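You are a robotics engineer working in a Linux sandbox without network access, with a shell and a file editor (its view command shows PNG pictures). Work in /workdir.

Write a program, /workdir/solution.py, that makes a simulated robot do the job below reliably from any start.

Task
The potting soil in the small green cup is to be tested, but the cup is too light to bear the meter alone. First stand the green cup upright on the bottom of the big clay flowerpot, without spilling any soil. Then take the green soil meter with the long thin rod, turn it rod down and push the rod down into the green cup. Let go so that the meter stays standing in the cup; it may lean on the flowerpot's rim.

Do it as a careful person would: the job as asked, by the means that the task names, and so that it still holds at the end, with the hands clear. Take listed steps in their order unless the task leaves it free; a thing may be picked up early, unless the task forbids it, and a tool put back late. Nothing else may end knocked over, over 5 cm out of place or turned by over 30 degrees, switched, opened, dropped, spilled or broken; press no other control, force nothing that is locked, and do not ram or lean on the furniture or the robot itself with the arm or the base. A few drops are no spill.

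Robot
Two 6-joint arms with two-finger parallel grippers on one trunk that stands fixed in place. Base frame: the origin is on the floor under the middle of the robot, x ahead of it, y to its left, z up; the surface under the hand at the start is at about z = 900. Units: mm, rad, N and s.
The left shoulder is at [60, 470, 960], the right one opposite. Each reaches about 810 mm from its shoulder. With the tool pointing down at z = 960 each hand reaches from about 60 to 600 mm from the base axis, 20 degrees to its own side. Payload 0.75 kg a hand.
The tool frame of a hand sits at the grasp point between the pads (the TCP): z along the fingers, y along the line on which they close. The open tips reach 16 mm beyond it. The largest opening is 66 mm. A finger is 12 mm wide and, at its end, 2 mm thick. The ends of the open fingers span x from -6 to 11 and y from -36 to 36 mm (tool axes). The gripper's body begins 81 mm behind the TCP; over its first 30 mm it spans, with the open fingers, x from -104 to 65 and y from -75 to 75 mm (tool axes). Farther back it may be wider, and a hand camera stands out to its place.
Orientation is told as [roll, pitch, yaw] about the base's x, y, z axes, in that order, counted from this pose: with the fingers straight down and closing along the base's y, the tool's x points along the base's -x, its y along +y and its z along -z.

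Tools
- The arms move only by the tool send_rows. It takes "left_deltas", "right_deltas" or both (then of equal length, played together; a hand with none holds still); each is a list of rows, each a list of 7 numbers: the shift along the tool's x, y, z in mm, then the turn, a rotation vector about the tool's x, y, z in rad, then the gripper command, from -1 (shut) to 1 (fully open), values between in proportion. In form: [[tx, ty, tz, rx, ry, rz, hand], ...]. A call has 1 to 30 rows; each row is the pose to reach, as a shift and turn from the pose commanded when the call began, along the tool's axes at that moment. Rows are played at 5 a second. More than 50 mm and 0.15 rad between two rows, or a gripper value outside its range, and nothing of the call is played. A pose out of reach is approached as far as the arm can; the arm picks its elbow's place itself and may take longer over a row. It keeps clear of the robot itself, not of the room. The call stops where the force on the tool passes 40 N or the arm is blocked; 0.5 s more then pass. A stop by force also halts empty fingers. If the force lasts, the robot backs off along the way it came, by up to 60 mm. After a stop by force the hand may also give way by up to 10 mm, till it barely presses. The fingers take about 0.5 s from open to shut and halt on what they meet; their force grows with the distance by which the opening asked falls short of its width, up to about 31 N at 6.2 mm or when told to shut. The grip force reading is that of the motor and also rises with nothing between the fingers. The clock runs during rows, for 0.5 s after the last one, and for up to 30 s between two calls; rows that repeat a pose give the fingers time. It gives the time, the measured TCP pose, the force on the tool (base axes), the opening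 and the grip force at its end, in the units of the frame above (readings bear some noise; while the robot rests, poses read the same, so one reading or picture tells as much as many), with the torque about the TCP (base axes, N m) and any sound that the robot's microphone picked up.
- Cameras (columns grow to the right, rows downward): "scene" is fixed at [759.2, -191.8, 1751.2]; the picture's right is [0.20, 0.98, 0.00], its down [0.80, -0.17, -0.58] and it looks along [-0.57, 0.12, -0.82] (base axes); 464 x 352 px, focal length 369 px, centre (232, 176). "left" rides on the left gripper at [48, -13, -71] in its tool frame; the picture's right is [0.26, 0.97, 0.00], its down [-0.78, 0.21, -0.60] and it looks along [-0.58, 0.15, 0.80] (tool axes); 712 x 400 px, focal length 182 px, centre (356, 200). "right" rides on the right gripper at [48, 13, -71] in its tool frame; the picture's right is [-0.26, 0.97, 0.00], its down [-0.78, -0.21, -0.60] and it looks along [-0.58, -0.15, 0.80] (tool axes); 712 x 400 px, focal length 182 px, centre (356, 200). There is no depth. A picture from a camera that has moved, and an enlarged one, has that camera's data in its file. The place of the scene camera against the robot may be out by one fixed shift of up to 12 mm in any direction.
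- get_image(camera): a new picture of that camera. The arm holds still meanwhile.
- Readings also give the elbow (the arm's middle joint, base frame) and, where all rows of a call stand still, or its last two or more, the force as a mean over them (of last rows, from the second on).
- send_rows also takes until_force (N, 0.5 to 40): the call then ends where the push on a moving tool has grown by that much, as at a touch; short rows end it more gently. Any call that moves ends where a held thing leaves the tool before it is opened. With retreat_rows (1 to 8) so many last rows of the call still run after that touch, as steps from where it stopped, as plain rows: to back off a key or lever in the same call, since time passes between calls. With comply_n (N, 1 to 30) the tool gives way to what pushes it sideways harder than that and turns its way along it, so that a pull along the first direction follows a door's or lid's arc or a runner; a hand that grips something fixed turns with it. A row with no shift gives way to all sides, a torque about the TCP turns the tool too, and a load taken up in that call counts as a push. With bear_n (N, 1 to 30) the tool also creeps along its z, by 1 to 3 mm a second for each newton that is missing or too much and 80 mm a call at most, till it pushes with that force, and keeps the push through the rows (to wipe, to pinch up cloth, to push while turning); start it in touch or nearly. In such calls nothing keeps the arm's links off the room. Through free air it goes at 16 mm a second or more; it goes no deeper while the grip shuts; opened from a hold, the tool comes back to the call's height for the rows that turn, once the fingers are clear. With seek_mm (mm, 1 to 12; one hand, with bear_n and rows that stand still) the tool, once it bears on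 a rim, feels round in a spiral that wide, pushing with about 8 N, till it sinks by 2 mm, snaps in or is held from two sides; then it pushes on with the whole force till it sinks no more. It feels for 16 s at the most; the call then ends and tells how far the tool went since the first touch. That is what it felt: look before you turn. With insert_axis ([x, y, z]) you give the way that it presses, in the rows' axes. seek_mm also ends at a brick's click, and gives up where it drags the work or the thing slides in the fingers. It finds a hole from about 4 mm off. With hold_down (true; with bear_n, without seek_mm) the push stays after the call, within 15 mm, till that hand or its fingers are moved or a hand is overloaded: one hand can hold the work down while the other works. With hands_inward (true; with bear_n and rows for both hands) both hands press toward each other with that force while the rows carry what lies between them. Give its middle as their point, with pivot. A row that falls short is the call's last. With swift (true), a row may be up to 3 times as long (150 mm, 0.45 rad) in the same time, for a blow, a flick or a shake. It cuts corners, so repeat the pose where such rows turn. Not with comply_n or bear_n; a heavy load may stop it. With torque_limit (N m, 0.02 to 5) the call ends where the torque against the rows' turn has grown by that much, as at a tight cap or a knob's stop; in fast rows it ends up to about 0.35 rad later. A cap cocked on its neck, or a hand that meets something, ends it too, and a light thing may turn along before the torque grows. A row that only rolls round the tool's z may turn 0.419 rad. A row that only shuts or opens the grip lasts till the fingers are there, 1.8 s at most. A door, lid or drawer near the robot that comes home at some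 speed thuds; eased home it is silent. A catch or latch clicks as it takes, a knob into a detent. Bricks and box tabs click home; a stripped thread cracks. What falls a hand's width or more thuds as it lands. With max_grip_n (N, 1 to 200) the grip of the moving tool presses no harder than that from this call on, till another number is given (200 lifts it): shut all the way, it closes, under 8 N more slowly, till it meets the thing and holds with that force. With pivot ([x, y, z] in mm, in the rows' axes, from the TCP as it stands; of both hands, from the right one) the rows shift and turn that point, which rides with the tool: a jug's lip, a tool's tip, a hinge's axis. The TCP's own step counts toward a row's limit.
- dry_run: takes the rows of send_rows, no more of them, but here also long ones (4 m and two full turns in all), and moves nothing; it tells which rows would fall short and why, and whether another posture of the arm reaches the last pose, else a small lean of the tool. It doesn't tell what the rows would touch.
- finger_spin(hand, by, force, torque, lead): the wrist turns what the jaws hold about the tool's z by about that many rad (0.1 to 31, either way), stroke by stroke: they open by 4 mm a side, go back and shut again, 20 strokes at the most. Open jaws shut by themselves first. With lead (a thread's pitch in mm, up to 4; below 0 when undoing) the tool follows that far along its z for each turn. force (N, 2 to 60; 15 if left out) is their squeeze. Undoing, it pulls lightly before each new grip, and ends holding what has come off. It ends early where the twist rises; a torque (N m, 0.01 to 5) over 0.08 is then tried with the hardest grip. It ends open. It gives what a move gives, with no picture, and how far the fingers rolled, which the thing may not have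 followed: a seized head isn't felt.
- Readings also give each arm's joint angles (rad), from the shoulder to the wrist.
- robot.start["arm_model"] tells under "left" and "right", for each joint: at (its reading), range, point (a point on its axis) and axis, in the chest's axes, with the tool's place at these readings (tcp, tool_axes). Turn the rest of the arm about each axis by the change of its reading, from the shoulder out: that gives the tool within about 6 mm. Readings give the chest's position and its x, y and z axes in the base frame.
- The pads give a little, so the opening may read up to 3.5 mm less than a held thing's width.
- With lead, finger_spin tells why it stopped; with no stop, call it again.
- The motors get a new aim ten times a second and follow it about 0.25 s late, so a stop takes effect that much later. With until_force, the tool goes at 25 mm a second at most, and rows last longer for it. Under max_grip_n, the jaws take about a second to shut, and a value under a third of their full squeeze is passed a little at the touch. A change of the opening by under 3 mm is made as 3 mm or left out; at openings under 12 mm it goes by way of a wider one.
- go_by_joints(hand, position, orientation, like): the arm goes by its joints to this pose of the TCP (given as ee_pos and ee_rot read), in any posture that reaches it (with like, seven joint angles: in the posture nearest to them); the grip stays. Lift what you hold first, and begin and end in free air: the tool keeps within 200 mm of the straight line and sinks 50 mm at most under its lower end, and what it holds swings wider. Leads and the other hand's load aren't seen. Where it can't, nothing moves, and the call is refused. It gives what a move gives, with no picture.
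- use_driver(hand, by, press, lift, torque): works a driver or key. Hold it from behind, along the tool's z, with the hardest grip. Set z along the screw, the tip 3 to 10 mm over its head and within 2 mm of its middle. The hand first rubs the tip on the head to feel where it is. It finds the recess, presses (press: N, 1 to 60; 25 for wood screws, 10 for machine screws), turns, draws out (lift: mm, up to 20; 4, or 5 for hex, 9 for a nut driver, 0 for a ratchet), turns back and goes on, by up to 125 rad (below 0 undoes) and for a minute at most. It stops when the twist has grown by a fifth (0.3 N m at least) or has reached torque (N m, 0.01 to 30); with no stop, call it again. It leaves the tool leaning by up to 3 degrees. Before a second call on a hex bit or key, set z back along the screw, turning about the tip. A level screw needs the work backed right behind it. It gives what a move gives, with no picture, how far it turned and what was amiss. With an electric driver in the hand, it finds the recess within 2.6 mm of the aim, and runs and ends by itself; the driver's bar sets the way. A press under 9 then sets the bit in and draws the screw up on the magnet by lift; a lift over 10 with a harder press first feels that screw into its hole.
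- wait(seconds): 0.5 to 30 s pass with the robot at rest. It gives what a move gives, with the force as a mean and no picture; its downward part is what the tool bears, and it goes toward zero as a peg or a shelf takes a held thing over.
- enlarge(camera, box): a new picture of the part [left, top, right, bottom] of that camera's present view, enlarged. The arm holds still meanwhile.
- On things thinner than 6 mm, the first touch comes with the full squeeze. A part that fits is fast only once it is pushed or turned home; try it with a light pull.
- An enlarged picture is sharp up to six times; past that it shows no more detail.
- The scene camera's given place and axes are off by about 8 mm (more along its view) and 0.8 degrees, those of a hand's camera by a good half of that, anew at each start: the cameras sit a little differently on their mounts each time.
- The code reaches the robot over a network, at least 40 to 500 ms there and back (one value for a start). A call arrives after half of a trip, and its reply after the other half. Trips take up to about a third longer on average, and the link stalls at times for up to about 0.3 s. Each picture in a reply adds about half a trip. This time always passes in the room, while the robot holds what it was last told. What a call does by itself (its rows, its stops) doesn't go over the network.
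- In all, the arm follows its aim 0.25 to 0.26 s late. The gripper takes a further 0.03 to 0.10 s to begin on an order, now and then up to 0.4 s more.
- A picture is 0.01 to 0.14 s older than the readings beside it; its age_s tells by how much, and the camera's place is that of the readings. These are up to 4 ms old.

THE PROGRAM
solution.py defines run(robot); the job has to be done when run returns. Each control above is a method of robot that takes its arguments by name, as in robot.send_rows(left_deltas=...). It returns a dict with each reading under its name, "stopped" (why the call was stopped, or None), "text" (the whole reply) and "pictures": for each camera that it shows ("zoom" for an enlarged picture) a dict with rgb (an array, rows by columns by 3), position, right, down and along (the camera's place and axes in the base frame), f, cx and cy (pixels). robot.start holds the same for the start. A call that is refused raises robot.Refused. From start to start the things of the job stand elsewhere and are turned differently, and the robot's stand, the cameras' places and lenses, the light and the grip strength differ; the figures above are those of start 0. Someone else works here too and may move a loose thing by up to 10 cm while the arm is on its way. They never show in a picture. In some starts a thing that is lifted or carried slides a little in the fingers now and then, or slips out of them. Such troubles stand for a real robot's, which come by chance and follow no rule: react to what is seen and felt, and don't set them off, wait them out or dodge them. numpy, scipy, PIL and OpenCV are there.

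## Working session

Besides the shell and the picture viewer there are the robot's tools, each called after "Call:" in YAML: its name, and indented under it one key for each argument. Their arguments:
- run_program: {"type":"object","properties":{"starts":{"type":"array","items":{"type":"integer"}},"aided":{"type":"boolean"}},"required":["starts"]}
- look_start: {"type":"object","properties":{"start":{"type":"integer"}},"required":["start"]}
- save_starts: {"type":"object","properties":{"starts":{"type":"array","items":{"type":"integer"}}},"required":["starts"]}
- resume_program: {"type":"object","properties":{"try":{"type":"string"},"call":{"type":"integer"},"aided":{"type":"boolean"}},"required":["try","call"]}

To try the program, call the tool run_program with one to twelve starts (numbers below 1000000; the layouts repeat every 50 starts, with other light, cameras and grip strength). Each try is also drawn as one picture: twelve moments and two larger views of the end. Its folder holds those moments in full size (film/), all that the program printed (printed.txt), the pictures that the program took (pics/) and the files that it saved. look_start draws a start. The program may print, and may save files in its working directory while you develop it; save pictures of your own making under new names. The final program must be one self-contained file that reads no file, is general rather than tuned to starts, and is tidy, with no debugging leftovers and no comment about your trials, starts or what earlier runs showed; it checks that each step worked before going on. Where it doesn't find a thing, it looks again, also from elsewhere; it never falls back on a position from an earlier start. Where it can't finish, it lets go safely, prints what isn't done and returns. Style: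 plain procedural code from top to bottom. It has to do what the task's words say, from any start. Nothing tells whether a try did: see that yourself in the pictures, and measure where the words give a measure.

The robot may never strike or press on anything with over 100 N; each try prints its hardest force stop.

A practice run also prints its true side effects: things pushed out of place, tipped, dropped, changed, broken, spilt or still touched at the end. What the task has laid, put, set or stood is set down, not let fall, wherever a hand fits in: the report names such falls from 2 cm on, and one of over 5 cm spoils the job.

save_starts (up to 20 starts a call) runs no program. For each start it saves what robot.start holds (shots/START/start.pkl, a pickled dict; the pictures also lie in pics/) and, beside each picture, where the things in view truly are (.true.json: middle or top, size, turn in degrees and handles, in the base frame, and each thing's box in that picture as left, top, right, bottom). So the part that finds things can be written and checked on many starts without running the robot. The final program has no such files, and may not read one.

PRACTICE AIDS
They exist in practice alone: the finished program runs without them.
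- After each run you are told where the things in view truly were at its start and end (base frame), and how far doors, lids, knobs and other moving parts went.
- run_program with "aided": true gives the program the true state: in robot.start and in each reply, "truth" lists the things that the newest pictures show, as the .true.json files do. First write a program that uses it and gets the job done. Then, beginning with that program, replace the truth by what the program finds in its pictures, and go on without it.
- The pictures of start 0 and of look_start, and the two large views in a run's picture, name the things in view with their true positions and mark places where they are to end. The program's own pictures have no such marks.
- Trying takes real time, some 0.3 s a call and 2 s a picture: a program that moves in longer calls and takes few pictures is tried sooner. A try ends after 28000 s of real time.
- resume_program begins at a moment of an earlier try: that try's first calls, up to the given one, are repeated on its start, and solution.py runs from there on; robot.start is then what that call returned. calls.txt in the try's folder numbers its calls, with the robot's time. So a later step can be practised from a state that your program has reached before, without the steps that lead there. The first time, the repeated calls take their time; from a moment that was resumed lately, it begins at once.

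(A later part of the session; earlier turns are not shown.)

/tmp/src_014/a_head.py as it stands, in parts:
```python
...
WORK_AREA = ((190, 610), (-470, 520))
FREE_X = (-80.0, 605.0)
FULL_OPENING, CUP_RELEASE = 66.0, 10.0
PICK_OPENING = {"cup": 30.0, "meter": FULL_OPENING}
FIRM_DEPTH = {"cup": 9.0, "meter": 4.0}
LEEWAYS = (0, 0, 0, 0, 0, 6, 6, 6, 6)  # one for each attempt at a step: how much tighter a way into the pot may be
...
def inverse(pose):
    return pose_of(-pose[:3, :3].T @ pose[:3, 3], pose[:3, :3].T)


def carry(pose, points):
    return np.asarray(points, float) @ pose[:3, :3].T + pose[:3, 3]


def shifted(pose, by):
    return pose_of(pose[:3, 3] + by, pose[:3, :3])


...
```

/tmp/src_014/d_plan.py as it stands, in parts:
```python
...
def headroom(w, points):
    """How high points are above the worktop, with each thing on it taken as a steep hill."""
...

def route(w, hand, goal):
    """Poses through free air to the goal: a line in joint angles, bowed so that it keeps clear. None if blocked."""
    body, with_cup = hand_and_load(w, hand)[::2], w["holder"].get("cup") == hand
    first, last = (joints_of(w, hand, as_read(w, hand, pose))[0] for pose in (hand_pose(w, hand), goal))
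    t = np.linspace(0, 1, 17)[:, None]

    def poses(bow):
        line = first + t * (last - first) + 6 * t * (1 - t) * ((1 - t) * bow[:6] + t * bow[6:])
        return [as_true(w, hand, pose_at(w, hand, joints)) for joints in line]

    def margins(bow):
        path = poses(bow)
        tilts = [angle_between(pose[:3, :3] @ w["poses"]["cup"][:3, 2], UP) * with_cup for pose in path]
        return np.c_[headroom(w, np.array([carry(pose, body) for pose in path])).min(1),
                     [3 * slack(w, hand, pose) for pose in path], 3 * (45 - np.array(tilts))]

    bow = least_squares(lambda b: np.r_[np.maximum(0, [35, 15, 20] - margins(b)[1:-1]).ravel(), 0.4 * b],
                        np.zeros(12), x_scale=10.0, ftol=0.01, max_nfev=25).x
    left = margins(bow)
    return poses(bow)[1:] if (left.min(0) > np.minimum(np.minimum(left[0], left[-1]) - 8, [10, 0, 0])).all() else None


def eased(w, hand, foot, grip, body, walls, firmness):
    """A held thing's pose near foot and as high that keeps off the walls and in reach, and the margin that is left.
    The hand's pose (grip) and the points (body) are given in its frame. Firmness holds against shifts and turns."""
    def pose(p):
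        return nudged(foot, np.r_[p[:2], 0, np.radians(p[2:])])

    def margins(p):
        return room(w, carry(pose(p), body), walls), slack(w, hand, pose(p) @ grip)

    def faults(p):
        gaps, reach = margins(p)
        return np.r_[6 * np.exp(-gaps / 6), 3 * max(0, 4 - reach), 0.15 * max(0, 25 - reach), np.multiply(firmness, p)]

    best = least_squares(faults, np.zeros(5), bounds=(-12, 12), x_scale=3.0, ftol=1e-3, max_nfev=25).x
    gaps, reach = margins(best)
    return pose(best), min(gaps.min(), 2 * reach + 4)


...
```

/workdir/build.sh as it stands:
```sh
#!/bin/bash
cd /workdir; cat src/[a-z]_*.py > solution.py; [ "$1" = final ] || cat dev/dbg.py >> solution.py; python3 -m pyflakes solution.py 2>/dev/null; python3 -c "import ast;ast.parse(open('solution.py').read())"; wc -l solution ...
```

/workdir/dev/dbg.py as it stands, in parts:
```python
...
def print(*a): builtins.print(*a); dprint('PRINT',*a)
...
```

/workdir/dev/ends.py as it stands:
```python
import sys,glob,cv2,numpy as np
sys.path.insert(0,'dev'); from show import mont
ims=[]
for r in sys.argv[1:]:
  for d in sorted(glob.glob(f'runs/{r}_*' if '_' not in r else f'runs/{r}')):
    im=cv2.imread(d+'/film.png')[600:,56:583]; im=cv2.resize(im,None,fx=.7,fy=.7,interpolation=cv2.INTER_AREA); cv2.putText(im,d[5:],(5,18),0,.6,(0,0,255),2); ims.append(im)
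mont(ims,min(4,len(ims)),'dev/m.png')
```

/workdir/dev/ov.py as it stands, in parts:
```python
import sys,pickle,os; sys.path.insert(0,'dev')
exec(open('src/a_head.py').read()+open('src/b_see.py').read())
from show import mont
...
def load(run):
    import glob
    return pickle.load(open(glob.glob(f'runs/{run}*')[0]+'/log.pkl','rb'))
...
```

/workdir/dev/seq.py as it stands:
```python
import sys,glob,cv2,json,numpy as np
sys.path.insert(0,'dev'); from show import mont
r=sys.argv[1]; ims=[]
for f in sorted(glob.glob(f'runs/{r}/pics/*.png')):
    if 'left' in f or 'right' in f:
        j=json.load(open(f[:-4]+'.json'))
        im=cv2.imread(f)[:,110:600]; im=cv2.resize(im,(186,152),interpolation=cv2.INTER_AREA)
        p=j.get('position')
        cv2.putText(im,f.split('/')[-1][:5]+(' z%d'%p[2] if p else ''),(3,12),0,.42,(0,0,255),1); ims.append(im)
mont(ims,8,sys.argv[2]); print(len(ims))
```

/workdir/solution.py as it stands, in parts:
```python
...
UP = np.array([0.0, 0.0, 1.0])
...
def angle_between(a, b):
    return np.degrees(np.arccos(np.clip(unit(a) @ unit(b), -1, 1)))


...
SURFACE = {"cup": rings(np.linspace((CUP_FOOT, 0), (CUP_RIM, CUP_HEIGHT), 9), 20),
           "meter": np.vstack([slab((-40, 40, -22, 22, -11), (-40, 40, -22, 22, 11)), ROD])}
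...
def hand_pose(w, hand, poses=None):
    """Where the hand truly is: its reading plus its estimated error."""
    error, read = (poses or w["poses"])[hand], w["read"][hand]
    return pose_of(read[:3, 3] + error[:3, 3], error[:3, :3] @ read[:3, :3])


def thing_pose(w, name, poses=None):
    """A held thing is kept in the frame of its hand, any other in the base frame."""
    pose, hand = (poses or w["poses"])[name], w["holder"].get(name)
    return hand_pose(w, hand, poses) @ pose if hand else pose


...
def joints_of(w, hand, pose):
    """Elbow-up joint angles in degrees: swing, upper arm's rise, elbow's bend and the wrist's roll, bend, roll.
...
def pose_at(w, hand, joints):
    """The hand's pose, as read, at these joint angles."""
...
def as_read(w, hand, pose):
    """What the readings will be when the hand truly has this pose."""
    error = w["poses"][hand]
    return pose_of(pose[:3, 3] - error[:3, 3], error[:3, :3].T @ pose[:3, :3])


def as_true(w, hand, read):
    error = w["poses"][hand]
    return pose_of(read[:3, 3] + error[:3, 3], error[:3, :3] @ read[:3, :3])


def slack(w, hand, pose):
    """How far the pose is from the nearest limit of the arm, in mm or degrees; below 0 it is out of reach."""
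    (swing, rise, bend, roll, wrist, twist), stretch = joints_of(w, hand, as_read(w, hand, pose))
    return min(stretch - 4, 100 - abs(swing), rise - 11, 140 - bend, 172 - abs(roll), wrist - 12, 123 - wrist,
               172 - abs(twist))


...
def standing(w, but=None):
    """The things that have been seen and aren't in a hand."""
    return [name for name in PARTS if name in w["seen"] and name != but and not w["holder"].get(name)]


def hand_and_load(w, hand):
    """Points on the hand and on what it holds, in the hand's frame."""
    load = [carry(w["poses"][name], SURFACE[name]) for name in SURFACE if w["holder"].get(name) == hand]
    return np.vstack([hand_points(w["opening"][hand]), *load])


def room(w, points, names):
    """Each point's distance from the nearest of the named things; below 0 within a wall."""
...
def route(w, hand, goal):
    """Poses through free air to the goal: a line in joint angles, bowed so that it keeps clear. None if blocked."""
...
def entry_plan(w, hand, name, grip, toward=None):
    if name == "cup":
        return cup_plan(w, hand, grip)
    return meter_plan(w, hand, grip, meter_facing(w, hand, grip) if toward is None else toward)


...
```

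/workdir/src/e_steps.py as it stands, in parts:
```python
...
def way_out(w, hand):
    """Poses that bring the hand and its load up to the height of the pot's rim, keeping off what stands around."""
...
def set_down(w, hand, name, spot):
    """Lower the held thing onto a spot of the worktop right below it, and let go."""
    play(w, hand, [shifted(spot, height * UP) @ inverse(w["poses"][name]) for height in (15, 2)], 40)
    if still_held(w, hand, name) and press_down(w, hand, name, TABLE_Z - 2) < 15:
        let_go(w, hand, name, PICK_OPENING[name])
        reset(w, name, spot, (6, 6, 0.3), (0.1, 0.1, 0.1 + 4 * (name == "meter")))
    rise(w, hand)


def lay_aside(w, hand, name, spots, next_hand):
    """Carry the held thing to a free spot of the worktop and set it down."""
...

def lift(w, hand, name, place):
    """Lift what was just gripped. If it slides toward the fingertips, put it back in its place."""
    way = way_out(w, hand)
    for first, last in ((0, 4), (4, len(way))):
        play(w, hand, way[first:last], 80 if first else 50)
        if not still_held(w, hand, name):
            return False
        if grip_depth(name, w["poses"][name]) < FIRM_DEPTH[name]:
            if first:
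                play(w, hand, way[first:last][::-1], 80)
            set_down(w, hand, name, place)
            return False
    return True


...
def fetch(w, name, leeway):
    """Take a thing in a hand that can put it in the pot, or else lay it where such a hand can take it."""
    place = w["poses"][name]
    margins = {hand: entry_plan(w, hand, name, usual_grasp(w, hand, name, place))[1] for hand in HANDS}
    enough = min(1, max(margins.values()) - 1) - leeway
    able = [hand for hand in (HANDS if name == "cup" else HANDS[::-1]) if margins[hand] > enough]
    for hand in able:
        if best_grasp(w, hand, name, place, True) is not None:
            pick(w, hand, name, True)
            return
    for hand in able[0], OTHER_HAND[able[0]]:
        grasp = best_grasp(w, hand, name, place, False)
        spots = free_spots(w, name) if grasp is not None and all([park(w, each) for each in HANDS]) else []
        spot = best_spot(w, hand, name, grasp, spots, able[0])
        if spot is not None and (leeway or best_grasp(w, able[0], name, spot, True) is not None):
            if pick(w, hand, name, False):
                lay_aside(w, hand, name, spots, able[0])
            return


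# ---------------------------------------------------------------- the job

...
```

View /workdir/dev/m.png

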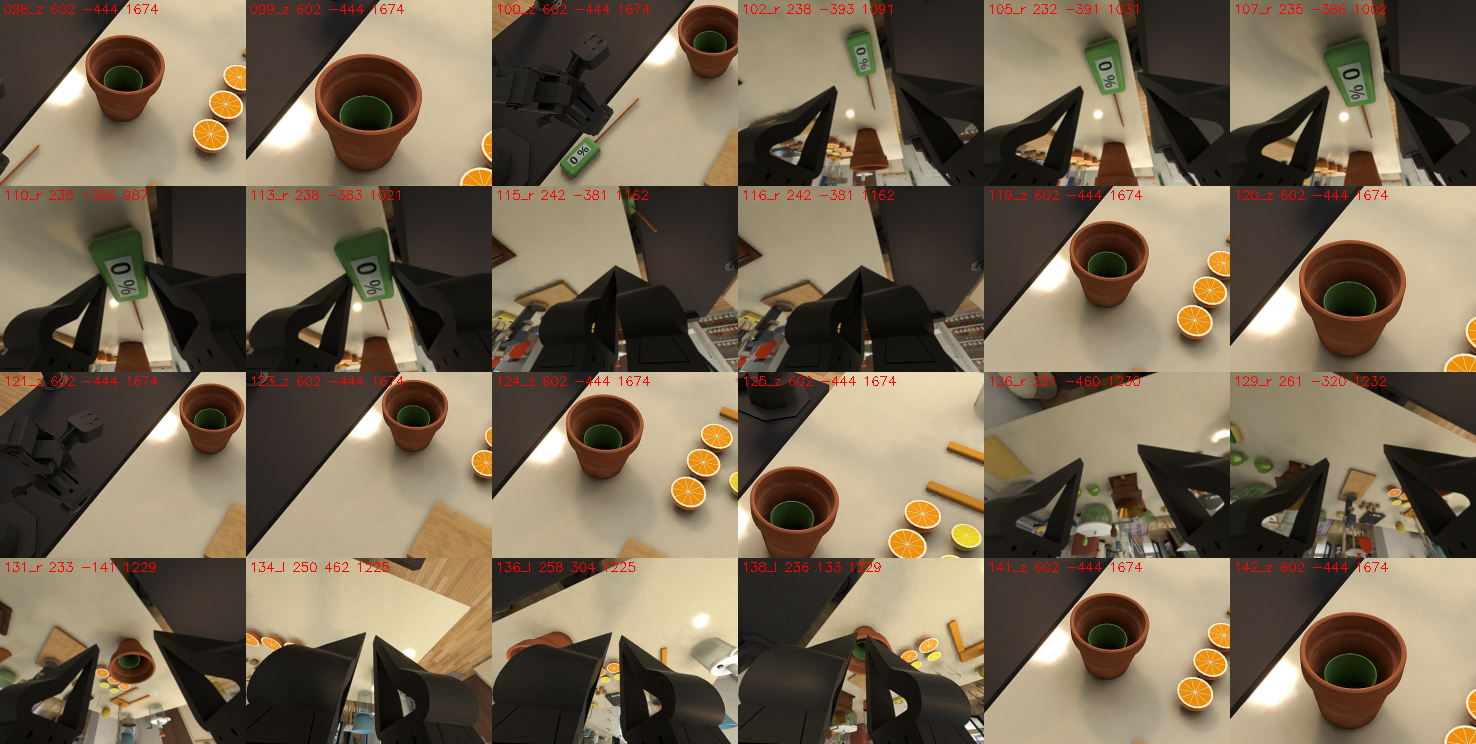

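```bash
cd /workdir && python3 - <<'E'
import re
p='src/e_steps.py'; s=open(p).read()
s=s.replace('''def lift(w, hand, name, place):
    """Lift what was just gripped. If it slides toward the fingertips, put it back in its place."""
    way = way_out(w, hand)
''','''def off_the_edge(w, hand, name, way):
    """The way bent inward as far as there is room, so that the load rises well within the worktop's edge."""
    body = hand_and_load(w, hand)
    for inward in np.arange(w["edge"] + EDGE_BERTH - thing_pose(w, name)[0, 3], 0, -10):
        bent = [shifted(pose, (min(inward, 12 * step), 0, 0)) for step, pose in enumerate(way)]
        if all(room(w, carry(pose, body), standing(w)).min() > 15 and slack(w, hand, pose) > 3 for pose in bent[1:]):
            return bent
    return way


def lift(w, hand, name, place):
    """Lift what was just gripped. If it slides toward the fingertips, put it back in its place."""
    way = off_the_edge(w, hand, name, way_out(w, hand))
''')
s=s.replace('''                lay_aside(w, hand, name, spots, able[0])
            return
''','''                lay_aside(w, hand, name, spots, able[0])
            return
    if leeway < max(LEEWAYS):
        fetch(w, name, max(LEEWAYS))
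''')
open(p,'w').write(s)
p='src/a_head.py'; s=open(p).read()
s=s.replace('''FREE_X = (-80.0, 605.0)
''','''FREE_X = (-80.0, 605.0)
EDGE_BERTH = 100.0
''')
open(p,'w').write(s)
E
./build.sh final; awk 'length>120' solution.py
cat > dev/edge.py <<'E'
import pickle,glob,sys,numpy as np
sys.path.insert(0,'.')
import solution as S
from multiprocessing import Pool
def one(d):
    L=pickle.load(open(d+'/log.pkl','rb')); out=[]
    for name in ('cup','meter'):
        idx=[i for i,l in enumerate(L) if l['before']['holder'].get(name) and not L[i-1]['before']['holder'].get(name)]
        if not idx: continue
        w=dict(L[idx[-1]].get('after') or L[idx[-1]]['before']); hand=w['holder'][name]
        w['read']=dict(w['read']); e=w['edge']
        x0=S.thing_pose(w,name)[0,3]-e
        way=S.way_out(w,hand); bent=S.off_the_edge(w,hand,name,way)
        res=[]
        for wy in (way,bent):
            w2=dict(w); w2['read']=dict(w['read']); w2['read'][hand]=S.as_read(w,hand,wy[-1])
            goal=S.entry_plan(w2,hand,name,S.inverse(w['poses'][name]))[0][-1]
            r=S.route(w2,hand,goal)
            xs=[(p@w['poses'][name])[0,3]-e for p in r] if r else [np.nan]
            res.append(f"top {(wy[-1]@w['poses'][name])[0,3]-e:4.0f} min {min(xs):4.0f} end {xs[-1]:4.0f}")
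        if x0<105 or min(xs)<90: out.append(f"{d[9:]:10s}{name:5s} e{e} x0 {x0:4.0f} | "+' | '.join(res))
    return out
if __name__=='__main__':
    ds=[d for r in sys.argv[1:] for d in sorted(glob.glob(f'runs/{r}_*'))]
    with Pool(4) as p:
        for o in p.map(one,ds):
            for l in o: print(l)
E
python3 dev/edge.py 013 014 015 022 023
```

```text
1250 solution.py
start10   cup   e264 x0   91 | top   91 min   95 end  125 | top  100 min  103 end  125
start10   meter e264 x0   48 | top   48 min   48 end  144 | top  100 min   96 end  144
start12   cup   e224 x0  120 | top  120 min   70 end   70 | top  120 min   70 end   70
start12   meter e224 x0   27 | top   27 min   14 end   87 | top  100 min   57 end   87
start14   cup   e216 x0   64 | top   61 min   65 end  125 | top   67 min   71 end  125
start17   cup   e216 x0   74 | top   74 min   78 end  129 | top  100 min  103 end  129
start19   cup   e224 x0   93 | top   93 min   96 end  105 | top   99 min  102 end  105
start19   meter e224 x0  142 | top  122 min   57 end  114 | top  122 min   57 end  114
start20   cup   e268 x0   39 | top   39 min   43 end   60 | top   99 min   60 end   60
start20   meter e268 x0   36 | top   39 min   28 end   81 | top  102 min   69 end   81
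start24   cup   e216 x0   82 | top   82 min   86 end  104 | top  100 min  103 end  104
start24   meter e216 x0   35 | top   40 min   43 end  121 | top  105 min  107 end  121
start39   cup   e220 x0  103 | top  103 min  111 end  197 | top  103 min  111 end  197
start8    meter e220 x0  180 | top  178 min   80 end  124 | top  178 min   80 end  124
start25   cup   e264 x0   41 | top   41 min   50 end   99 | top  100 min   99 end   99
start27   cup   e264 x0  129 | top  129 min   79 end   79 | top  129 min   79 end   79
start28   cup   e216 x0   67 | top   66 min   69 end  119 | top   99 min  100 end  119
start29   cup   e216 x0   77 | top   76 min   83 end  190 | top   99 min  105 end  190
start30   cup   e268 x0   90 | top   89 min   60 end   60 | top  100 min   60 end   60
start30   meter e268 x0  118 | top  118 min   31 end   80 | top  118 min   31 end   80
start31   cup   e220 x0   59 | top   58 min   59 end  117 | top   99 min   96 end  117
start34   meter e224 x0  103 | top  101 min   73 end  137 | top  101 min   73 end  137
start1065 cup   e268 x0   57 | top   47 min   55 end  177 | top   60 min   68 end  177
start1065 meter e268 x0   78 | top   78 min   86 end  136 | top  100 min  100 end  136
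start151  meter e216 x0   71 | top   73 min   76 end  140 | top  102 min  105 end  140
start252  meter e224 x0   32 | top   32 min   29 end  137 | top  100 min   89 end  137
start50   cup   e236 x0   41 | top   40 min   47 end  105 | top   99 min  103 end  105
start50   meter e236 x0  120 | top  123 min   34 end  123 | top  123 min   34 end  123
start555  meter e264 x0   54 | top   62 min   65 end  144 | top  108 min  111 end  144
start656  cup   e212 x0   63 | top   63 min   72 end  182 | top  100 min  107 end  182
start757  cup   e216 x0   74 | top   74 min   84 end  188 | top  100 min  108 end  188
start3036 cup   e236 x0  101 | top  101 min   66 end   66 | top  101 min   66 end   66
start3036 meter e236 x0  153 | top  124 min   19 end   80 | top  124 min   19 end   80
start4034 meter e220 x0   89 | top  104 min   38 end  140 | top  105 min   38 end  140
start3000 cup   e224 x0   52 | top   50 min   58 end  117 | top   99 min  103 end  117
start3000 meter e224 x0  108 | top  108 min   84 end  147 | top  108 min   84 end  147
start4024 cup   e220 x0   78 | top   78 min   82 end  100 | top  100 min  100 end  100
start4024 meter e220 x0  101 | top  102 min  105 end  116 | top  102 min  105 end  116
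start4039 cup   e220 x0  103 | top  103 min  111 end  194 | top  103 min  111 end  194
```

```bash
cd /workdir && python3 - <<'E'
p='src/d_plan.py'; s=open(p).read()
old=s[s.index('def route(w, hand, goal):'):s.index('def eased(')]
new='''def route(w, hand, goal):
    """Poses through free air to the goal: a line in joint angles, bowed so that it keeps clear and its load stays
    over the worktop. None if blocked."""
    body, with_cup = hand_and_load(w, hand)[::2], w["holder"].get("cup") == hand
    loads = [w["poses"][name] for name in SURFACE if w["holder"].get(name) == hand]
    first, last = (joints_of(w, hand, as_read(w, hand, pose))[0] for pose in (hand_pose(w, hand), goal))
    t = np.linspace(0, 1, 17)[:, None]

    def poses(bow):
        line = first + t * (last - first) + 6 * t * (1 - t) * ((1 - t) * bow[:6] + t * bow[6:])
        return [as_true(w, hand, pose_at(w, hand, joints)) for joints in line]

    def margins(path):
        tilts = [angle_between(pose[:3, :3] @ w["poses"]["cup"][:3, 2], UP) * with_cup for pose in path]
        return np.c_[headroom(w, np.array([carry(pose, body) for pose in path])).min(1),
                     [3 * slack(w, hand, pose) for pose in path], 3 * (45 - np.array(tilts))]

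    def faults(bow):
        inner = poses(bow)[1:-1]
        outward = [0.2 * max(0, w["edge"] + EDGE_BERTH - (pose @ load)[0, 3]) for pose in inner for load in loads]
        return np.r_[np.maximum(0, [35, 15, 20] - margins(inner)).ravel(), outward, 0.4 * bow]

    path = poses(least_squares(faults, np.zeros(12), x_scale=10.0, ftol=0.01, max_nfev=25).x)
    left = margins(path)
    return path[1:] if (left.min(0) > np.minimum(np.minimum(left[0], left[-1]) - 8, [10, 0, 0])).all() else None


'''
open(p,'w').write(s.replace(old,new))
E
./build.sh final; awk 'length>120' solution.py
cat > dev/edge2.py <<'E'
import pickle,glob,sys,numpy as np,time
sys.path.insert(0,'.'); sys.path.insert(0,'dev')
import solution as S, solution_v1 as V
from multiprocessing import Pool
def one(d):
    L=pickle.load(open(d+'/log.pkl','rb')); out=[]
    for name in ('cup','meter'):
        idx=[i for i,l in enumerate(L) if l['before']['holder'].get(name) and not L[i-1]['before']['holder'].get(name)]
        if not idx: continue
        w=dict(L[idx[-1]].get('after') or L[idx[-1]]['before']); hand=w['holder'][name]; e=w['edge']
        way=S.way_out(w,hand); bent=S.off_the_edge(w,hand,name,way); row=[]
        for M,wy in ((V,way),(S,bent)):
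            w2=dict(w); w2['read']=dict(w['read']); w2['read'][hand]=S.as_read(w,hand,wy[-1])
            goal=S.entry_plan(w2,hand,name,S.inverse(w['poses'][name]))[0][-1]
            r=M.route(w2,hand,goal)
            if not r: row+=[np.nan]*5; continue
            body=S.hand_and_load(w2,hand)
            row+=[min((p@w['poses'][name])[0,3]-e for p in r), min(S.headroom(w2,S.carry(p,body)).min() for p in r), min(S.slack(w2,hand,p) for p in r),
                  max(S.angle_between((p@w['poses'][name])[:3,2],S.UP) for p in r)*(name=='cup'), max((p@w['poses'][name])[2,3] for p in r)-900]
        out.append((d[9:],name,row))
    return out
if __name__=='__main__':
    ds=[d for r in sys.argv[1:] for d in sorted(glob.glob(f'runs/{r}_*'))]
    with Pool(4) as p: R=sum(p.map(one,ds),[])
    np.set_printoptions(precision=0,suppress=True,linewidth=200)
    for name in ('cup','meter'):
        A=np.array([r[2] for r in R if r[1]==name]); print(name,len(A),'nan',np.isnan(A).sum(0)[[0,5]],'[edge headroom slack tilt height] old|new')
        for q in (0,10,50,100): print(' ',q,np.nanpercentile(A,q,axis=0))
        print('  worst change',np.nanmin(A[:,5:]-A[:,:5],0),np.nanmax(A[:,5:]-A[:,:5],0))
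E
python3 dev/edge2.py 012 013 014 015 022 023
```

```text
1255 solution.py
cup 49 nan [0 0] [edge headroom slack tilt height] old|new
  0 [ 43.  18.  15.   6. 197.  60.  18.  14.   6. 197.]
  10 [ 57.  19.  17.   8. 201.  83.  19.  16.   9. 201.]
  50 [ 96.  22.  18.  11. 205. 105.  22.  18.  11. 205.]
  100 [157.  25.  22.  22. 220. 157.  25.  22.  23. 222.]
  worst change [-0.  0. -4. -0. -1.] [56.  0.  0.  5.  3.]
meter 49 nan [0 0] [edge headroom slack tilt height] old|new
  0 [ 14.  28.  14.   0. 345.  80.  28.  14.   0. 345.]
  10 [ 34.  28.  16.   0. 349.  96.  28.  16.   0. 349.]
  50 [102.  28.  21.   0. 350. 103.  28.  21.   0. 350.]
  100 [188.  32.  49.   0. 362. 188.  32.  52.   0. 355.]
  worst change [ -4.  -1.  -2.   0. -10.] [73.  3. 10.  0.  0.]
```

```bash
cd /workdir && sed -i 's/"""Lower the held thing onto a spot of the worktop right below it, and let go."""/"""Lower the held thing onto a spot of the worktop close below it, and let go."""/' src/e_steps.py && ./build.sh final && md5sum solution.py
```

```text
1255 solution.py
3dd3222eaaa438284c0a59fc57abf45e  solution.py
```

Call:
run_program:
  starts: [544,649,612,620,602,636]

```text
start 544: the program ran to its end; ended at 140 s after 89 calls; force stops 0; side effects: none; picture: runs/027_start544/film.png
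truly, at the start (base frame, mm): soil cup middle [456.0, 239.0, 943.0], turned -165.0 degrees; soil moisture meter middle [298.0, -195.0, 911.0], turned 82.0 degrees; clay plant pot middle [370.0, 26.0, 970.0], turned 79.0 degrees; orange half middle [570.0, 200.0, 918.0], turned -90.0 degrees; orange half middle [570.0, 115.0, 918.0], turned -90.0 degrees; orange half middle [570.0, 30.0, 918.0], turned -90.0 degrees; lemon half middle [660.0, 200.0, 914.0], turned -90.0 degrees; lemon half middle [660.0, 115.0, 914.0], turned -90.0 degrees; nut cracker ram middle [700.0, -180.0, 1035.0], slid to 0.1 (shut 0.0, open 47.0); lever nut cracker middle [650.0, -180.0, 985.0], turned -90.0 degrees; nut cracker lever middle [694.0, -210.0, 1152.0], turned to 0.1 degrees (shut 0.0, open 90.0)
truly, at the end (base frame, mm): soil cup middle [373.0, 18.0, 951.0], turned 167.0 degrees; clay pot top [370.0, 26.0, 908.0], turned 78.0 degrees; soil moisture meter middle [381.0, -20.0, 1017.0], turned 101.0 degrees; soil cup top [373.0, 18.0, 912.0], turned 167.0 degrees; coffee mill crank middle [640.0, -518.0, 1109.0], turned to -0.0 degrees (shut 0.0, open 360.0); vacuum release key middle [605.0, 600.0, 1017.0], slid to -0.0 (shut 0.0, open 3.0); vacuum pump knob middle [620.0, 640.0, 1077.0], slid to -0.0 (shut 0.0, open 30.0); vacuum jar lid middle [616.0, 641.0, 1011.0], turned to 0.0 degrees (shut 0.0, open 100.0); coffee mill drawer middle [615.0, -460.0, 931.0], slid to 0.0 (shut 0.0, open 75.0); hand coffee mill middle [640.0, -460.0, 986.0], turned -90.0 degrees; vacuum storage jar middle [626.0, 640.0, 951.0], turned -90.0 degrees; washed lettuce heart middle [618.0, -639.0, 921.0], turned -90.0 degrees
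truly, parts that move: nut cracker ram slides from 0 (shut) to 47 (open) mm: 0.1 at the start, 0.1 to 0.1 on the way, 0.1 at the end; nut cracker lever turns from 0 (shut) to 90 (open) degrees: 0.1 at the start, 0.1 to 0.1 on the way, 0.1 at the end; coffee mill drawer slides from 0 (shut) to 75 (open) mm: 0 at the start, 0 to 0 on the way, 0 at the end; vacuum release key slides from 0 (shut) to 3 (open) mm: -0 at the start, -0 to -0 on the way, -0 at the end; vacuum pump knob slides from 0 (shut) to 30 (open) mm: -0 at the start, -0 to -0 on the way, -0 at the end; vacuum jar lid turns from 0 (shut) to 100 (open) degrees: 0 at the start, 0 to 0 on the way, 0 at the end; citrus press ram slides from 0 (shut) to 90 (open) mm: 0 at the start, 0 to 0 on the way, 0 at the end; coffee mill crank turns from 0 (shut) to 360 (open) degrees: -0 at the start, -0 to -0 on the way, -0 at the end
Done: the cup stands in the flowerpot, and the meter stands in the cup

start 649: the program ran to its end; ended at 127 s after 74 calls; force stops 0; side effects: none; picture: runs/027_start649/film.png
truly, at the start (base frame, mm): soil cup middle [465.0, 103.0, 943.0], turned -94.0 degrees; soil moisture meter middle [377.0, -292.0, 911.0], turned -92.0 degrees; clay plant pot middle [350.0, -40.0, 970.0], turned -90.0 degrees; vacuum pump knob middle [620.0, 540.0, 1077.0], slid to -0.0 (shut 0.0, open 30.0); vacuum jar lid middle [616.0, 541.0, 1011.0], turned to 0.0 degrees (shut 0.0, open 100.0); vacuum release key middle [605.0, 500.0, 1017.0], slid to -0.0 (shut 0.0, open 3.0); vacuum storage jar middle [626.0, 540.0, 951.0], turned -90.0 degrees; orange half middle [570.0, -70.0, 918.0], turned -90.0 degrees; orange half middle [570.0, 15.0, 918.0], turned -90.0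 degrees; orange half middle [570.0, 100.0, 918.0], turned -90.0 degrees
truly, at the end (base frame, mm): soil cup middle [356.0, -46.0, 951.0], turned -102.0 degrees; clay pot top [350.0, -40.0, 908.0], turned -90.0 degrees; soil moisture meter middle [366.0, -82.0, 1015.0], turned 107.0 degrees; soil cup top [356.0, -46.0, 912.0], turned -102.0 degrees; vacuum pump knob middle [620.0, 540.0, 1077.0], slid to -0.0 (shut 0.0, open 30.0); vacuum release key middle [605.0, 500.0, 1017.0], slid to -0.0 (shut 0.0, open 3.0); vacuum jar lid middle [616.0, 541.0, 1011.0], turned to 0.0 degrees (shut 0.0, open 100.0); coffee mill crank middle [640.0, -618.0, 1109.0], turned to -0.0 degrees (shut 0.0, open 360.0); coffee mill drawer middle [615.0, -560.0, 931.0], slid to 0.0 (shut 0.0, open 75.0); vacuum storage jar middle [626.0, 540.0, 951.0], turned -90.0 degrees; hand coffee mill middle [640.0, -560.0, 986.0], turned -90.0 degrees; nut cracker lever middle [694.0, -310.0, 1152.0], turned to 0.1 degrees (shut 0.0, open 90.0)
truly, parts that move: vacuum pump knob slides from 0 (shut) to 30 (open) mm: -0 at the start, -0 to -0 on the way, -0 at the end; vacuum jar lid turns from 0 (shut) to 100 (open) degrees: 0 at the start, 0 to 0 on the way, 0 at the end; vacuum release key slides from 0 (shut) to 3 (open) mm: -0 at the start, -0 to -0 on the way, -0 at the end; citrus press ram slides from 0 (shut) to 90 (open) mm: 0 at the start, 0 to 0 on the way, 0 at the end; coffee mill crank turns from 0 (shut) to 360 (open) degrees: -0 at the start, -0 to -0 on the way, -0 at the end; coffee mill drawer slides from 0 (shut) to 75 (open) mm: 0 at the start, 0 to 0 on the way, 0 at the end; nut cracker lever turns from 0 (shut) to 90 (open) degrees: 0.1 at the start, 0.1 to 0.1 on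 the way, 0.1 at the end; citrus press lever turns from 0 (shut) to 95 (open) degrees: 0 at the start, 0 to 0 on the way, 0 at the end
Done: the cup stands in the flowerpot, and the meter stands in the cup

start 612: the program ran to its end; ended at 148 s after 112 calls; force stops 0; side effects: none; picture: runs/027_start612/film.png
truly, at the start (base frame, mm): soil cup middle [350.0, 339.0, 943.0], turned -165.0 degrees; soil moisture meter middle [319.0, -175.0, 911.0], turned -11.0 degrees; soil cup top [350.0, 339.0, 904.0], turned -165.0 degrees; coffee mill crank middle [640.0, -518.0, 1109.0], turned to -0.0 degrees (shut 0.0, open 360.0); citrus press ram middle [700.0, 380.0, 1191.0], slid to 0.0 (shut 0.0, open 90.0); orange half middle [570.0, 200.0, 918.0], turned -90.0 degrees; vacuum release key middle [605.0, 600.0, 1017.0], slid to -0.0 (shut 0.0, open 3.0); coffee mill drawer middle [615.0, -460.0, 931.0], slid to 0.0 (shut 0.0, open 75.0); clay plant pot middle [301.0, 35.0, 970.0], turned 72.0 degrees; hand coffee mill middle [640.0, -460.0, 986.0], turned -90.0 degrees; vacuum pump knob middle [620.0, 640.0, 1077.0], slid to -0.0 (shut 0.0, open 30.0); vacuum jar lid middle [616.0, 641.0, 1011.0], turned to 0.0 degrees (shut 0.0, open 100.0); orange half middle [570.0, 115.0, 918.0], turned -90.0 degrees; washed lettuce heart middle [618.0, -639.0, 921.0], turned -90.0 degrees; lever citrus press middle [690.0, 380.0, 1077.0], turned -90.0 degrees; lemon half middle [660.0, 200.0, 914.0], turned -90.0 degrees
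truly, at the end (base frame, mm): soil cup middle [302.0, 27.0, 951.0], turned -148.0 degrees; clay pot top [301.0, 35.0, 908.0], turned 72.0 degrees; soil moisture meter middle [311.0, -13.0, 1016.0], turned 98.0 degrees; soil cup top [302.0, 27.0, 912.0], turned -148.0 degrees; coffee mill crank middle [640.0, -518.0, 1109.0], turned to -0.0 degrees (shut 0.0, open 360.0); vacuum pump knob middle [620.0, 640.0, 1077.0], slid to -0.0 (shut 0.0, open 30.0); vacuum jar lid middle [616.0, 641.0, 1011.0], turned to 0.0 degrees (shut 0.0, open 100.0); coffee mill drawer middle [615.0, -460.0, 931.0], slid to 0.0 (shut 0.0, open 75.0); hand coffee mill middle [640.0, -460.0, 986.0], turned -90.0 degrees; vacuum storage jar middle [626.0, 640.0, 951.0], turned -90.0 degrees; washed lettuce heart middle [618.0, -639.0, 921.0], turned -90.0 degrees
truly, parts that move: coffee mill crank turns from 0 (shut) to 360 (open) degrees: -0 at the start, -0 to -0 on the way, -0 at the end; citrus press ram slides from 0 (shut) to 90 (open) mm: 0 at the start, 0 to 0 on the way, 0 at the end; vacuum release key slides from 0 (shut) to 3 (open) mm: -0 at the start, -0 to -0 on the way, -0 at the end; coffee mill drawer slides from 0 (shut) to 75 (open) mm: 0 at the start, 0 to 0 on the way, 0 at the end; vacuum pump knob slides from 0 (shut) to 30 (open) mm: -0 at the start, -0 to -0 on the way, -0 at the end; vacuum jar lid turns from 0 (shut) to 100 (open) degrees: 0 at the start, 0 to 0 on the way, 0 at the end; nut cracker ram slides from 0 (shut) to 47 (open) mm: 0.1 at the start, 0.1 to 0.1 on the way, 0.1 at the end; nut cracker lever turns from 0 (shut) to 90 (open) degrees: 0.1 at the start, 0.1 to 0.1 on the way, 0.1 at the end
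Done: the cup stands in the flowerpot, and the meter stands in the cup

start 620: the program ran to its end; ended at 121 s after 71 calls; force stops 0; side effects: none; picture: runs/027_start620/film.png
truly, at the start (base frame, mm): soil cup middle [311.0, 206.0, 943.0], turned -106.0 degrees; clay pot top [336.0, 34.0, 908.0], turned -3.0 degrees; soil moisture meter middle [374.0, -217.0, 911.0], turned 10.0 degrees; soil cup top [311.0, 206.0, 904.0], turned -106.0 degrees; clay plant pot middle [336.0, 34.0, 970.0], turned -3.0 degrees; orange half middle [620.0, 150.0, 918.0], turned -90.0 degrees; orange half middle [620.0, -20.0, 918.0], turned -90.0 degrees; orange half middle [620.0, 65.0, 918.0], turned -90.0 degrees; lemon half middle [710.0, 150.0, 914.0], turned -90.0 degrees
truly, at the end (base frame, mm): soil cup middle [338.0, 26.0, 951.0], turned 179.0 degrees; clay pot top [336.0, 34.0, 908.0], turned -3.0 degrees; soil moisture meter middle [345.0, -11.0, 1017.0], turned 99.0 degrees; soil cup top [338.0, 26.0, 912.0], turned 179.0 degrees; vacuum pump knob middle [670.0, 590.0, 1077.0], slid to -0.0 (shut 0.0, open 30.0); coffee mill crank middle [690.0, -568.0, 1109.0], turned to -0.0 degrees (shut 0.0, open 360.0); vacuum jar lid middle [666.0, 591.0, 1011.0], turned to 0.0 degrees (shut 0.0, open 100.0); coffee mill drawer middle [665.0, -510.0, 931.0], slid to 0.0 (shut 0.0, open 75.0); hand coffee mill middle [690.0, -510.0, 986.0], turned -90.0 degrees; vacuum storage jar middle [676.0, 590.0, 951.0], turned -90.0 degrees
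truly, parts that move: coffee mill drawer slides from 0 (shut) to 75 (open) mm: 0 at the start, 0 to 0 on the way, 0 at the end; baking unit top drawer slides from 0 (shut) to 405 (open) mm: 0 at the start, 0 to 0 on the way, 0 at the end; coffee mill crank turns from 0 (shut) to 360 (open) degrees: -0 at the start, -0 to -0 on the way, -0 at the end; vacuum pump knob slides from 0 (shut) to 30 (open) mm: -0 at the start, -0 to -0 on the way, -0 at the end; vacuum jar lid turns from 0 (shut) to 100 (open) degrees: 0 at the start, 0 to 0 on the way, 0 at the end; nut cracker ram slides from 0 (shut) to 47 (open) mm: 0.1 at the start, 0.1 to 0.1 on the way, 0.1 at the end; nut cracker lever turns from 0 (shut) to 90 (open) degrees: 0.1 at the start, 0.1 to 0.1 on the way, 0.1 at the end; vacuum release key slides from 0 (shut) to 3 (open) mm: -0 at the start, -0 to -0 on the way, -0 at the end
Done: the cup stands in the flowerpot, and the meter stands in the cup

start 602: the program ran to its end; ended at 149 s after 82 calls; force stops 0; side effects: none; picture: runs/027_start602/film.png
truly, at the start (base frame, mm): soil cup middle [393.0, 255.0, 943.0], turned 78.0 degrees; soil moisture meter middle [321.0, -183.0, 911.0], turned -31.0 degrees; soil cup top [393.0, 255.0, 904.0], turned 78.0 degrees; clay plant pot middle [350.0, 110.0, 970.0], turned -90.0 degrees; coffee mill crank middle [640.0, -468.0, 1109.0], turned to -0.0 degrees (shut 0.0, open 360.0); orange half middle [570.0, 250.0, 918.0], turned -90.0 degrees; coffee mill drawer middle [615.0, -410.0, 931.0], slid to 0.0 (shut 0.0, open 75.0); hand coffee mill middle [640.0, -410.0, 986.0], turned -90.0 degrees; orange half middle [570.0, 165.0, 918.0], turned -90.0 degrees; washed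 lettuce heart middle [618.0, -589.0, 921.0], turned -90.0 degrees; citrus press ram middle [700.0, 430.0, 1191.0], slid to 0.0 (shut 0.0, open 90.0); orange half middle [570.0, 80.0, 918.0], turned -90.0 degrees
truly, at the end (base frame, mm): soil cup middle [349.0, 102.0, 951.0], turned 37.0 degrees; clay pot top [350.0, 110.0, 908.0], turned -90.0 degrees; soil moisture meter middle [359.0, 64.0, 1016.0], turned 100.0 degrees; soil cup top [349.0, 102.0, 912.0], turned 37.0 degrees; coffee mill crank middle [640.0, -468.0, 1109.0], turned to -0.0 degrees (shut 0.0, open 360.0); vacuum release key middle [605.0, 650.0, 1017.0], slid to -0.0 (shut 0.0, open 3.0); sponge middle [500.0, -700.0, 916.0]; coffee mill drawer middle [615.0, -410.0, 931.0], slid to 0.0 (shut 0.0, open 75.0); vacuum pump knob middle [620.0, 690.0, 1077.0], slid to -0.0 (shut 0.0, open 30.0); hand coffee mill middle [640.0, -410.0, 986.0], turned -90.0 degrees; washed lettuce heart middle [618.0, -589.0, 921.0], turned -90.0 degrees; clay plant pot middle [350.0, 110.0, 970.0], turned -90.0 degrees; vacuum jar lid middle [616.0, 691.0, 1011.0], turned to 0.0 degrees (shut 0.0, open 100.0); washed lettuce heart middle [615.0, -694.0, 917.0], turned -87.0 degrees
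truly, parts that move: coffee mill crank turns from 0 (shut) to 360 (open) degrees: -0 at the start, -0 to -0 on the way, -0 at the end; coffee mill drawer slides from 0 (shut) to 75 (open) mm: 0 at the start, 0 to 0 on the way, 0 at the end; citrus press ram slides from 0 (shut) to 90 (open) mm: 0 at the start, 0 to 0 on the way, 0 at the end; vacuum release key slides from 0 (shut) to 3 (open) mm: -0 at the start, -0 to -0 on the way, -0 at the end; nut cracker ram slides from 0 (shut) to 47 (open) mm: 0.1 at the start, 0.1 to 0.1 on the way, 0.1 at the end; nut cracker lever turns from 0 (shut) to 90 (open) degrees: 0.1 at the start, 0.1 to 0.1 on the way, 0.1 at the end; vacuum pump knob slides from 0 (shut) to 30 (open) mm: -0 at the start, -0 to -0 on the way, -0 at the end; vacuum jar lid turns from 0 (shut) to 100 (open) degrees: 0 at the start, 0 to 0 on the way, 0 at the end
Done: the cup stands in the flowerpot, and the meter stands in the cup

start 636: the program ran to its end; ended at 104 s after 70 calls; force stops 0; side effects: none; picture: runs/027_start636/film.png
truly, at the start (base frame, mm): soil cup middle [338.0, 280.0, 943.0], turned -43.0 degrees; soil moisture meter middle [344.0, -149.0, 911.0], turned -137.0 degrees; soil cup top [338.0, 280.0, 904.0], turned -43.0 degrees; clay plant pot middle [314.0, 101.0, 970.0], turned 133.0 degrees; orange half middle [570.0, 250.0, 918.0], turned -90.0 degrees; orange half middle [570.0, 165.0, 918.0], turned -90.0 degrees; coffee mill crank middle [640.0, -468.0, 1109.0], turned to -0.0 degrees (shut 0.0, open 360.0); orange half middle [570.0, 80.0, 918.0], turned -90.0 degrees; sponge middle [500.0, -700.0, 916.0]; lemon half middle [660.0, 250.0, 914.0], turned -90.0 degrees; coffee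 mill drawer middle [615.0, -410.0, 931.0], slid to 0.0 (shut 0.0, open 75.0); hand coffee mill middle [640.0, -410.0, 986.0], turned -90.0 degrees; lemon half middle [660.0, 165.0, 914.0], turned -90.0 degrees; washed lettuce heart middle [618.0, -589.0, 921.0], turned -90.0 degrees
truly, at the end (base frame, mm): soil cup middle [315.0, 93.0, 951.0], turned -49.0 degrees; clay pot top [314.0, 101.0, 908.0], turned 133.0 degrees; soil moisture meter middle [327.0, 55.0, 1016.0], turned 107.0 degrees; soil cup top [315.0, 93.0, 912.0], turned -49.0 degrees; coffee mill crank middle [640.0, -468.0, 1109.0], turned to -0.0 degrees (shut 0.0, open 360.0); sponge middle [500.0, -700.0, 916.0]; vacuum release key middle [605.0, 650.0, 1017.0], slid to -0.0 (shut 0.0, open 3.0); coffee mill drawer middle [615.0, -410.0, 931.0], slid to 0.0 (shut 0.0, open 75.0); vacuum pump knob middle [620.0, 690.0, 1077.0], slid to -0.0 (shut 0.0, open 30.0); hand coffee mill middle [640.0, -410.0, 986.0], turned -90.0 degrees; washed lettuce heart middle [618.0, -589.0, 921.0], turned -90.0 degrees; vacuum jar lid middle [616.0, 691.0, 1011.0], turned to 0.0 degrees (shut 0.0, open 100.0); clay plant pot middle [314.0, 101.0, 970.0], turned 133.0 degrees; washed lettuce heart middle [615.0, -694.0, 917.0], turned -87.0 degrees
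truly, parts that move: coffee mill crank turns from 0 (shut) to 360 (open) degrees: -0 at the start, -0 to -0 on the way, -0 at the end; coffee mill drawer slides from 0 (shut) to 75 (open) mm: 0 at the start, 0 to 0 on the way, 0 at the end; vacuum release key slides from 0 (shut) to 3 (open) mm: -0 at the start, -0 to -0 on the way, -0 at the end; citrus press ram slides from 0 (shut) to 90 (open) mm: 0 at the start, 0 to 0 on the way, 0 at the end; vacuum pump knob slides from 0 (shut) to 30 (open) mm: -0 at the start, -0 to -0 on the way, -0 at the end; vacuum jar lid turns from 0 (shut) to 100 (open) degrees: 0 at the start, 0 to 0 on the way, 0 at the end; nut cracker lever turns from 0 (shut) to 90 (open) degrees: 0.1 at the start, 0.1 to 0.1 on the way, 0.1 at the end; nut cracker ram slides from 0 (shut) to 47 (open) mm: 0.1 at the start, 0.1 to 0.1 on the way, 0.1 at the end
Done: the cup stands in the flowerpot, and the meter stands in the cup
```

```bash
cd /workdir && python3 dev/ends.py 027 && python3 dev/seq.py 027_start544 dev/m40.png && python3 dev/seq.py 027_start612 dev/m48.png
```

```text
32
38
```

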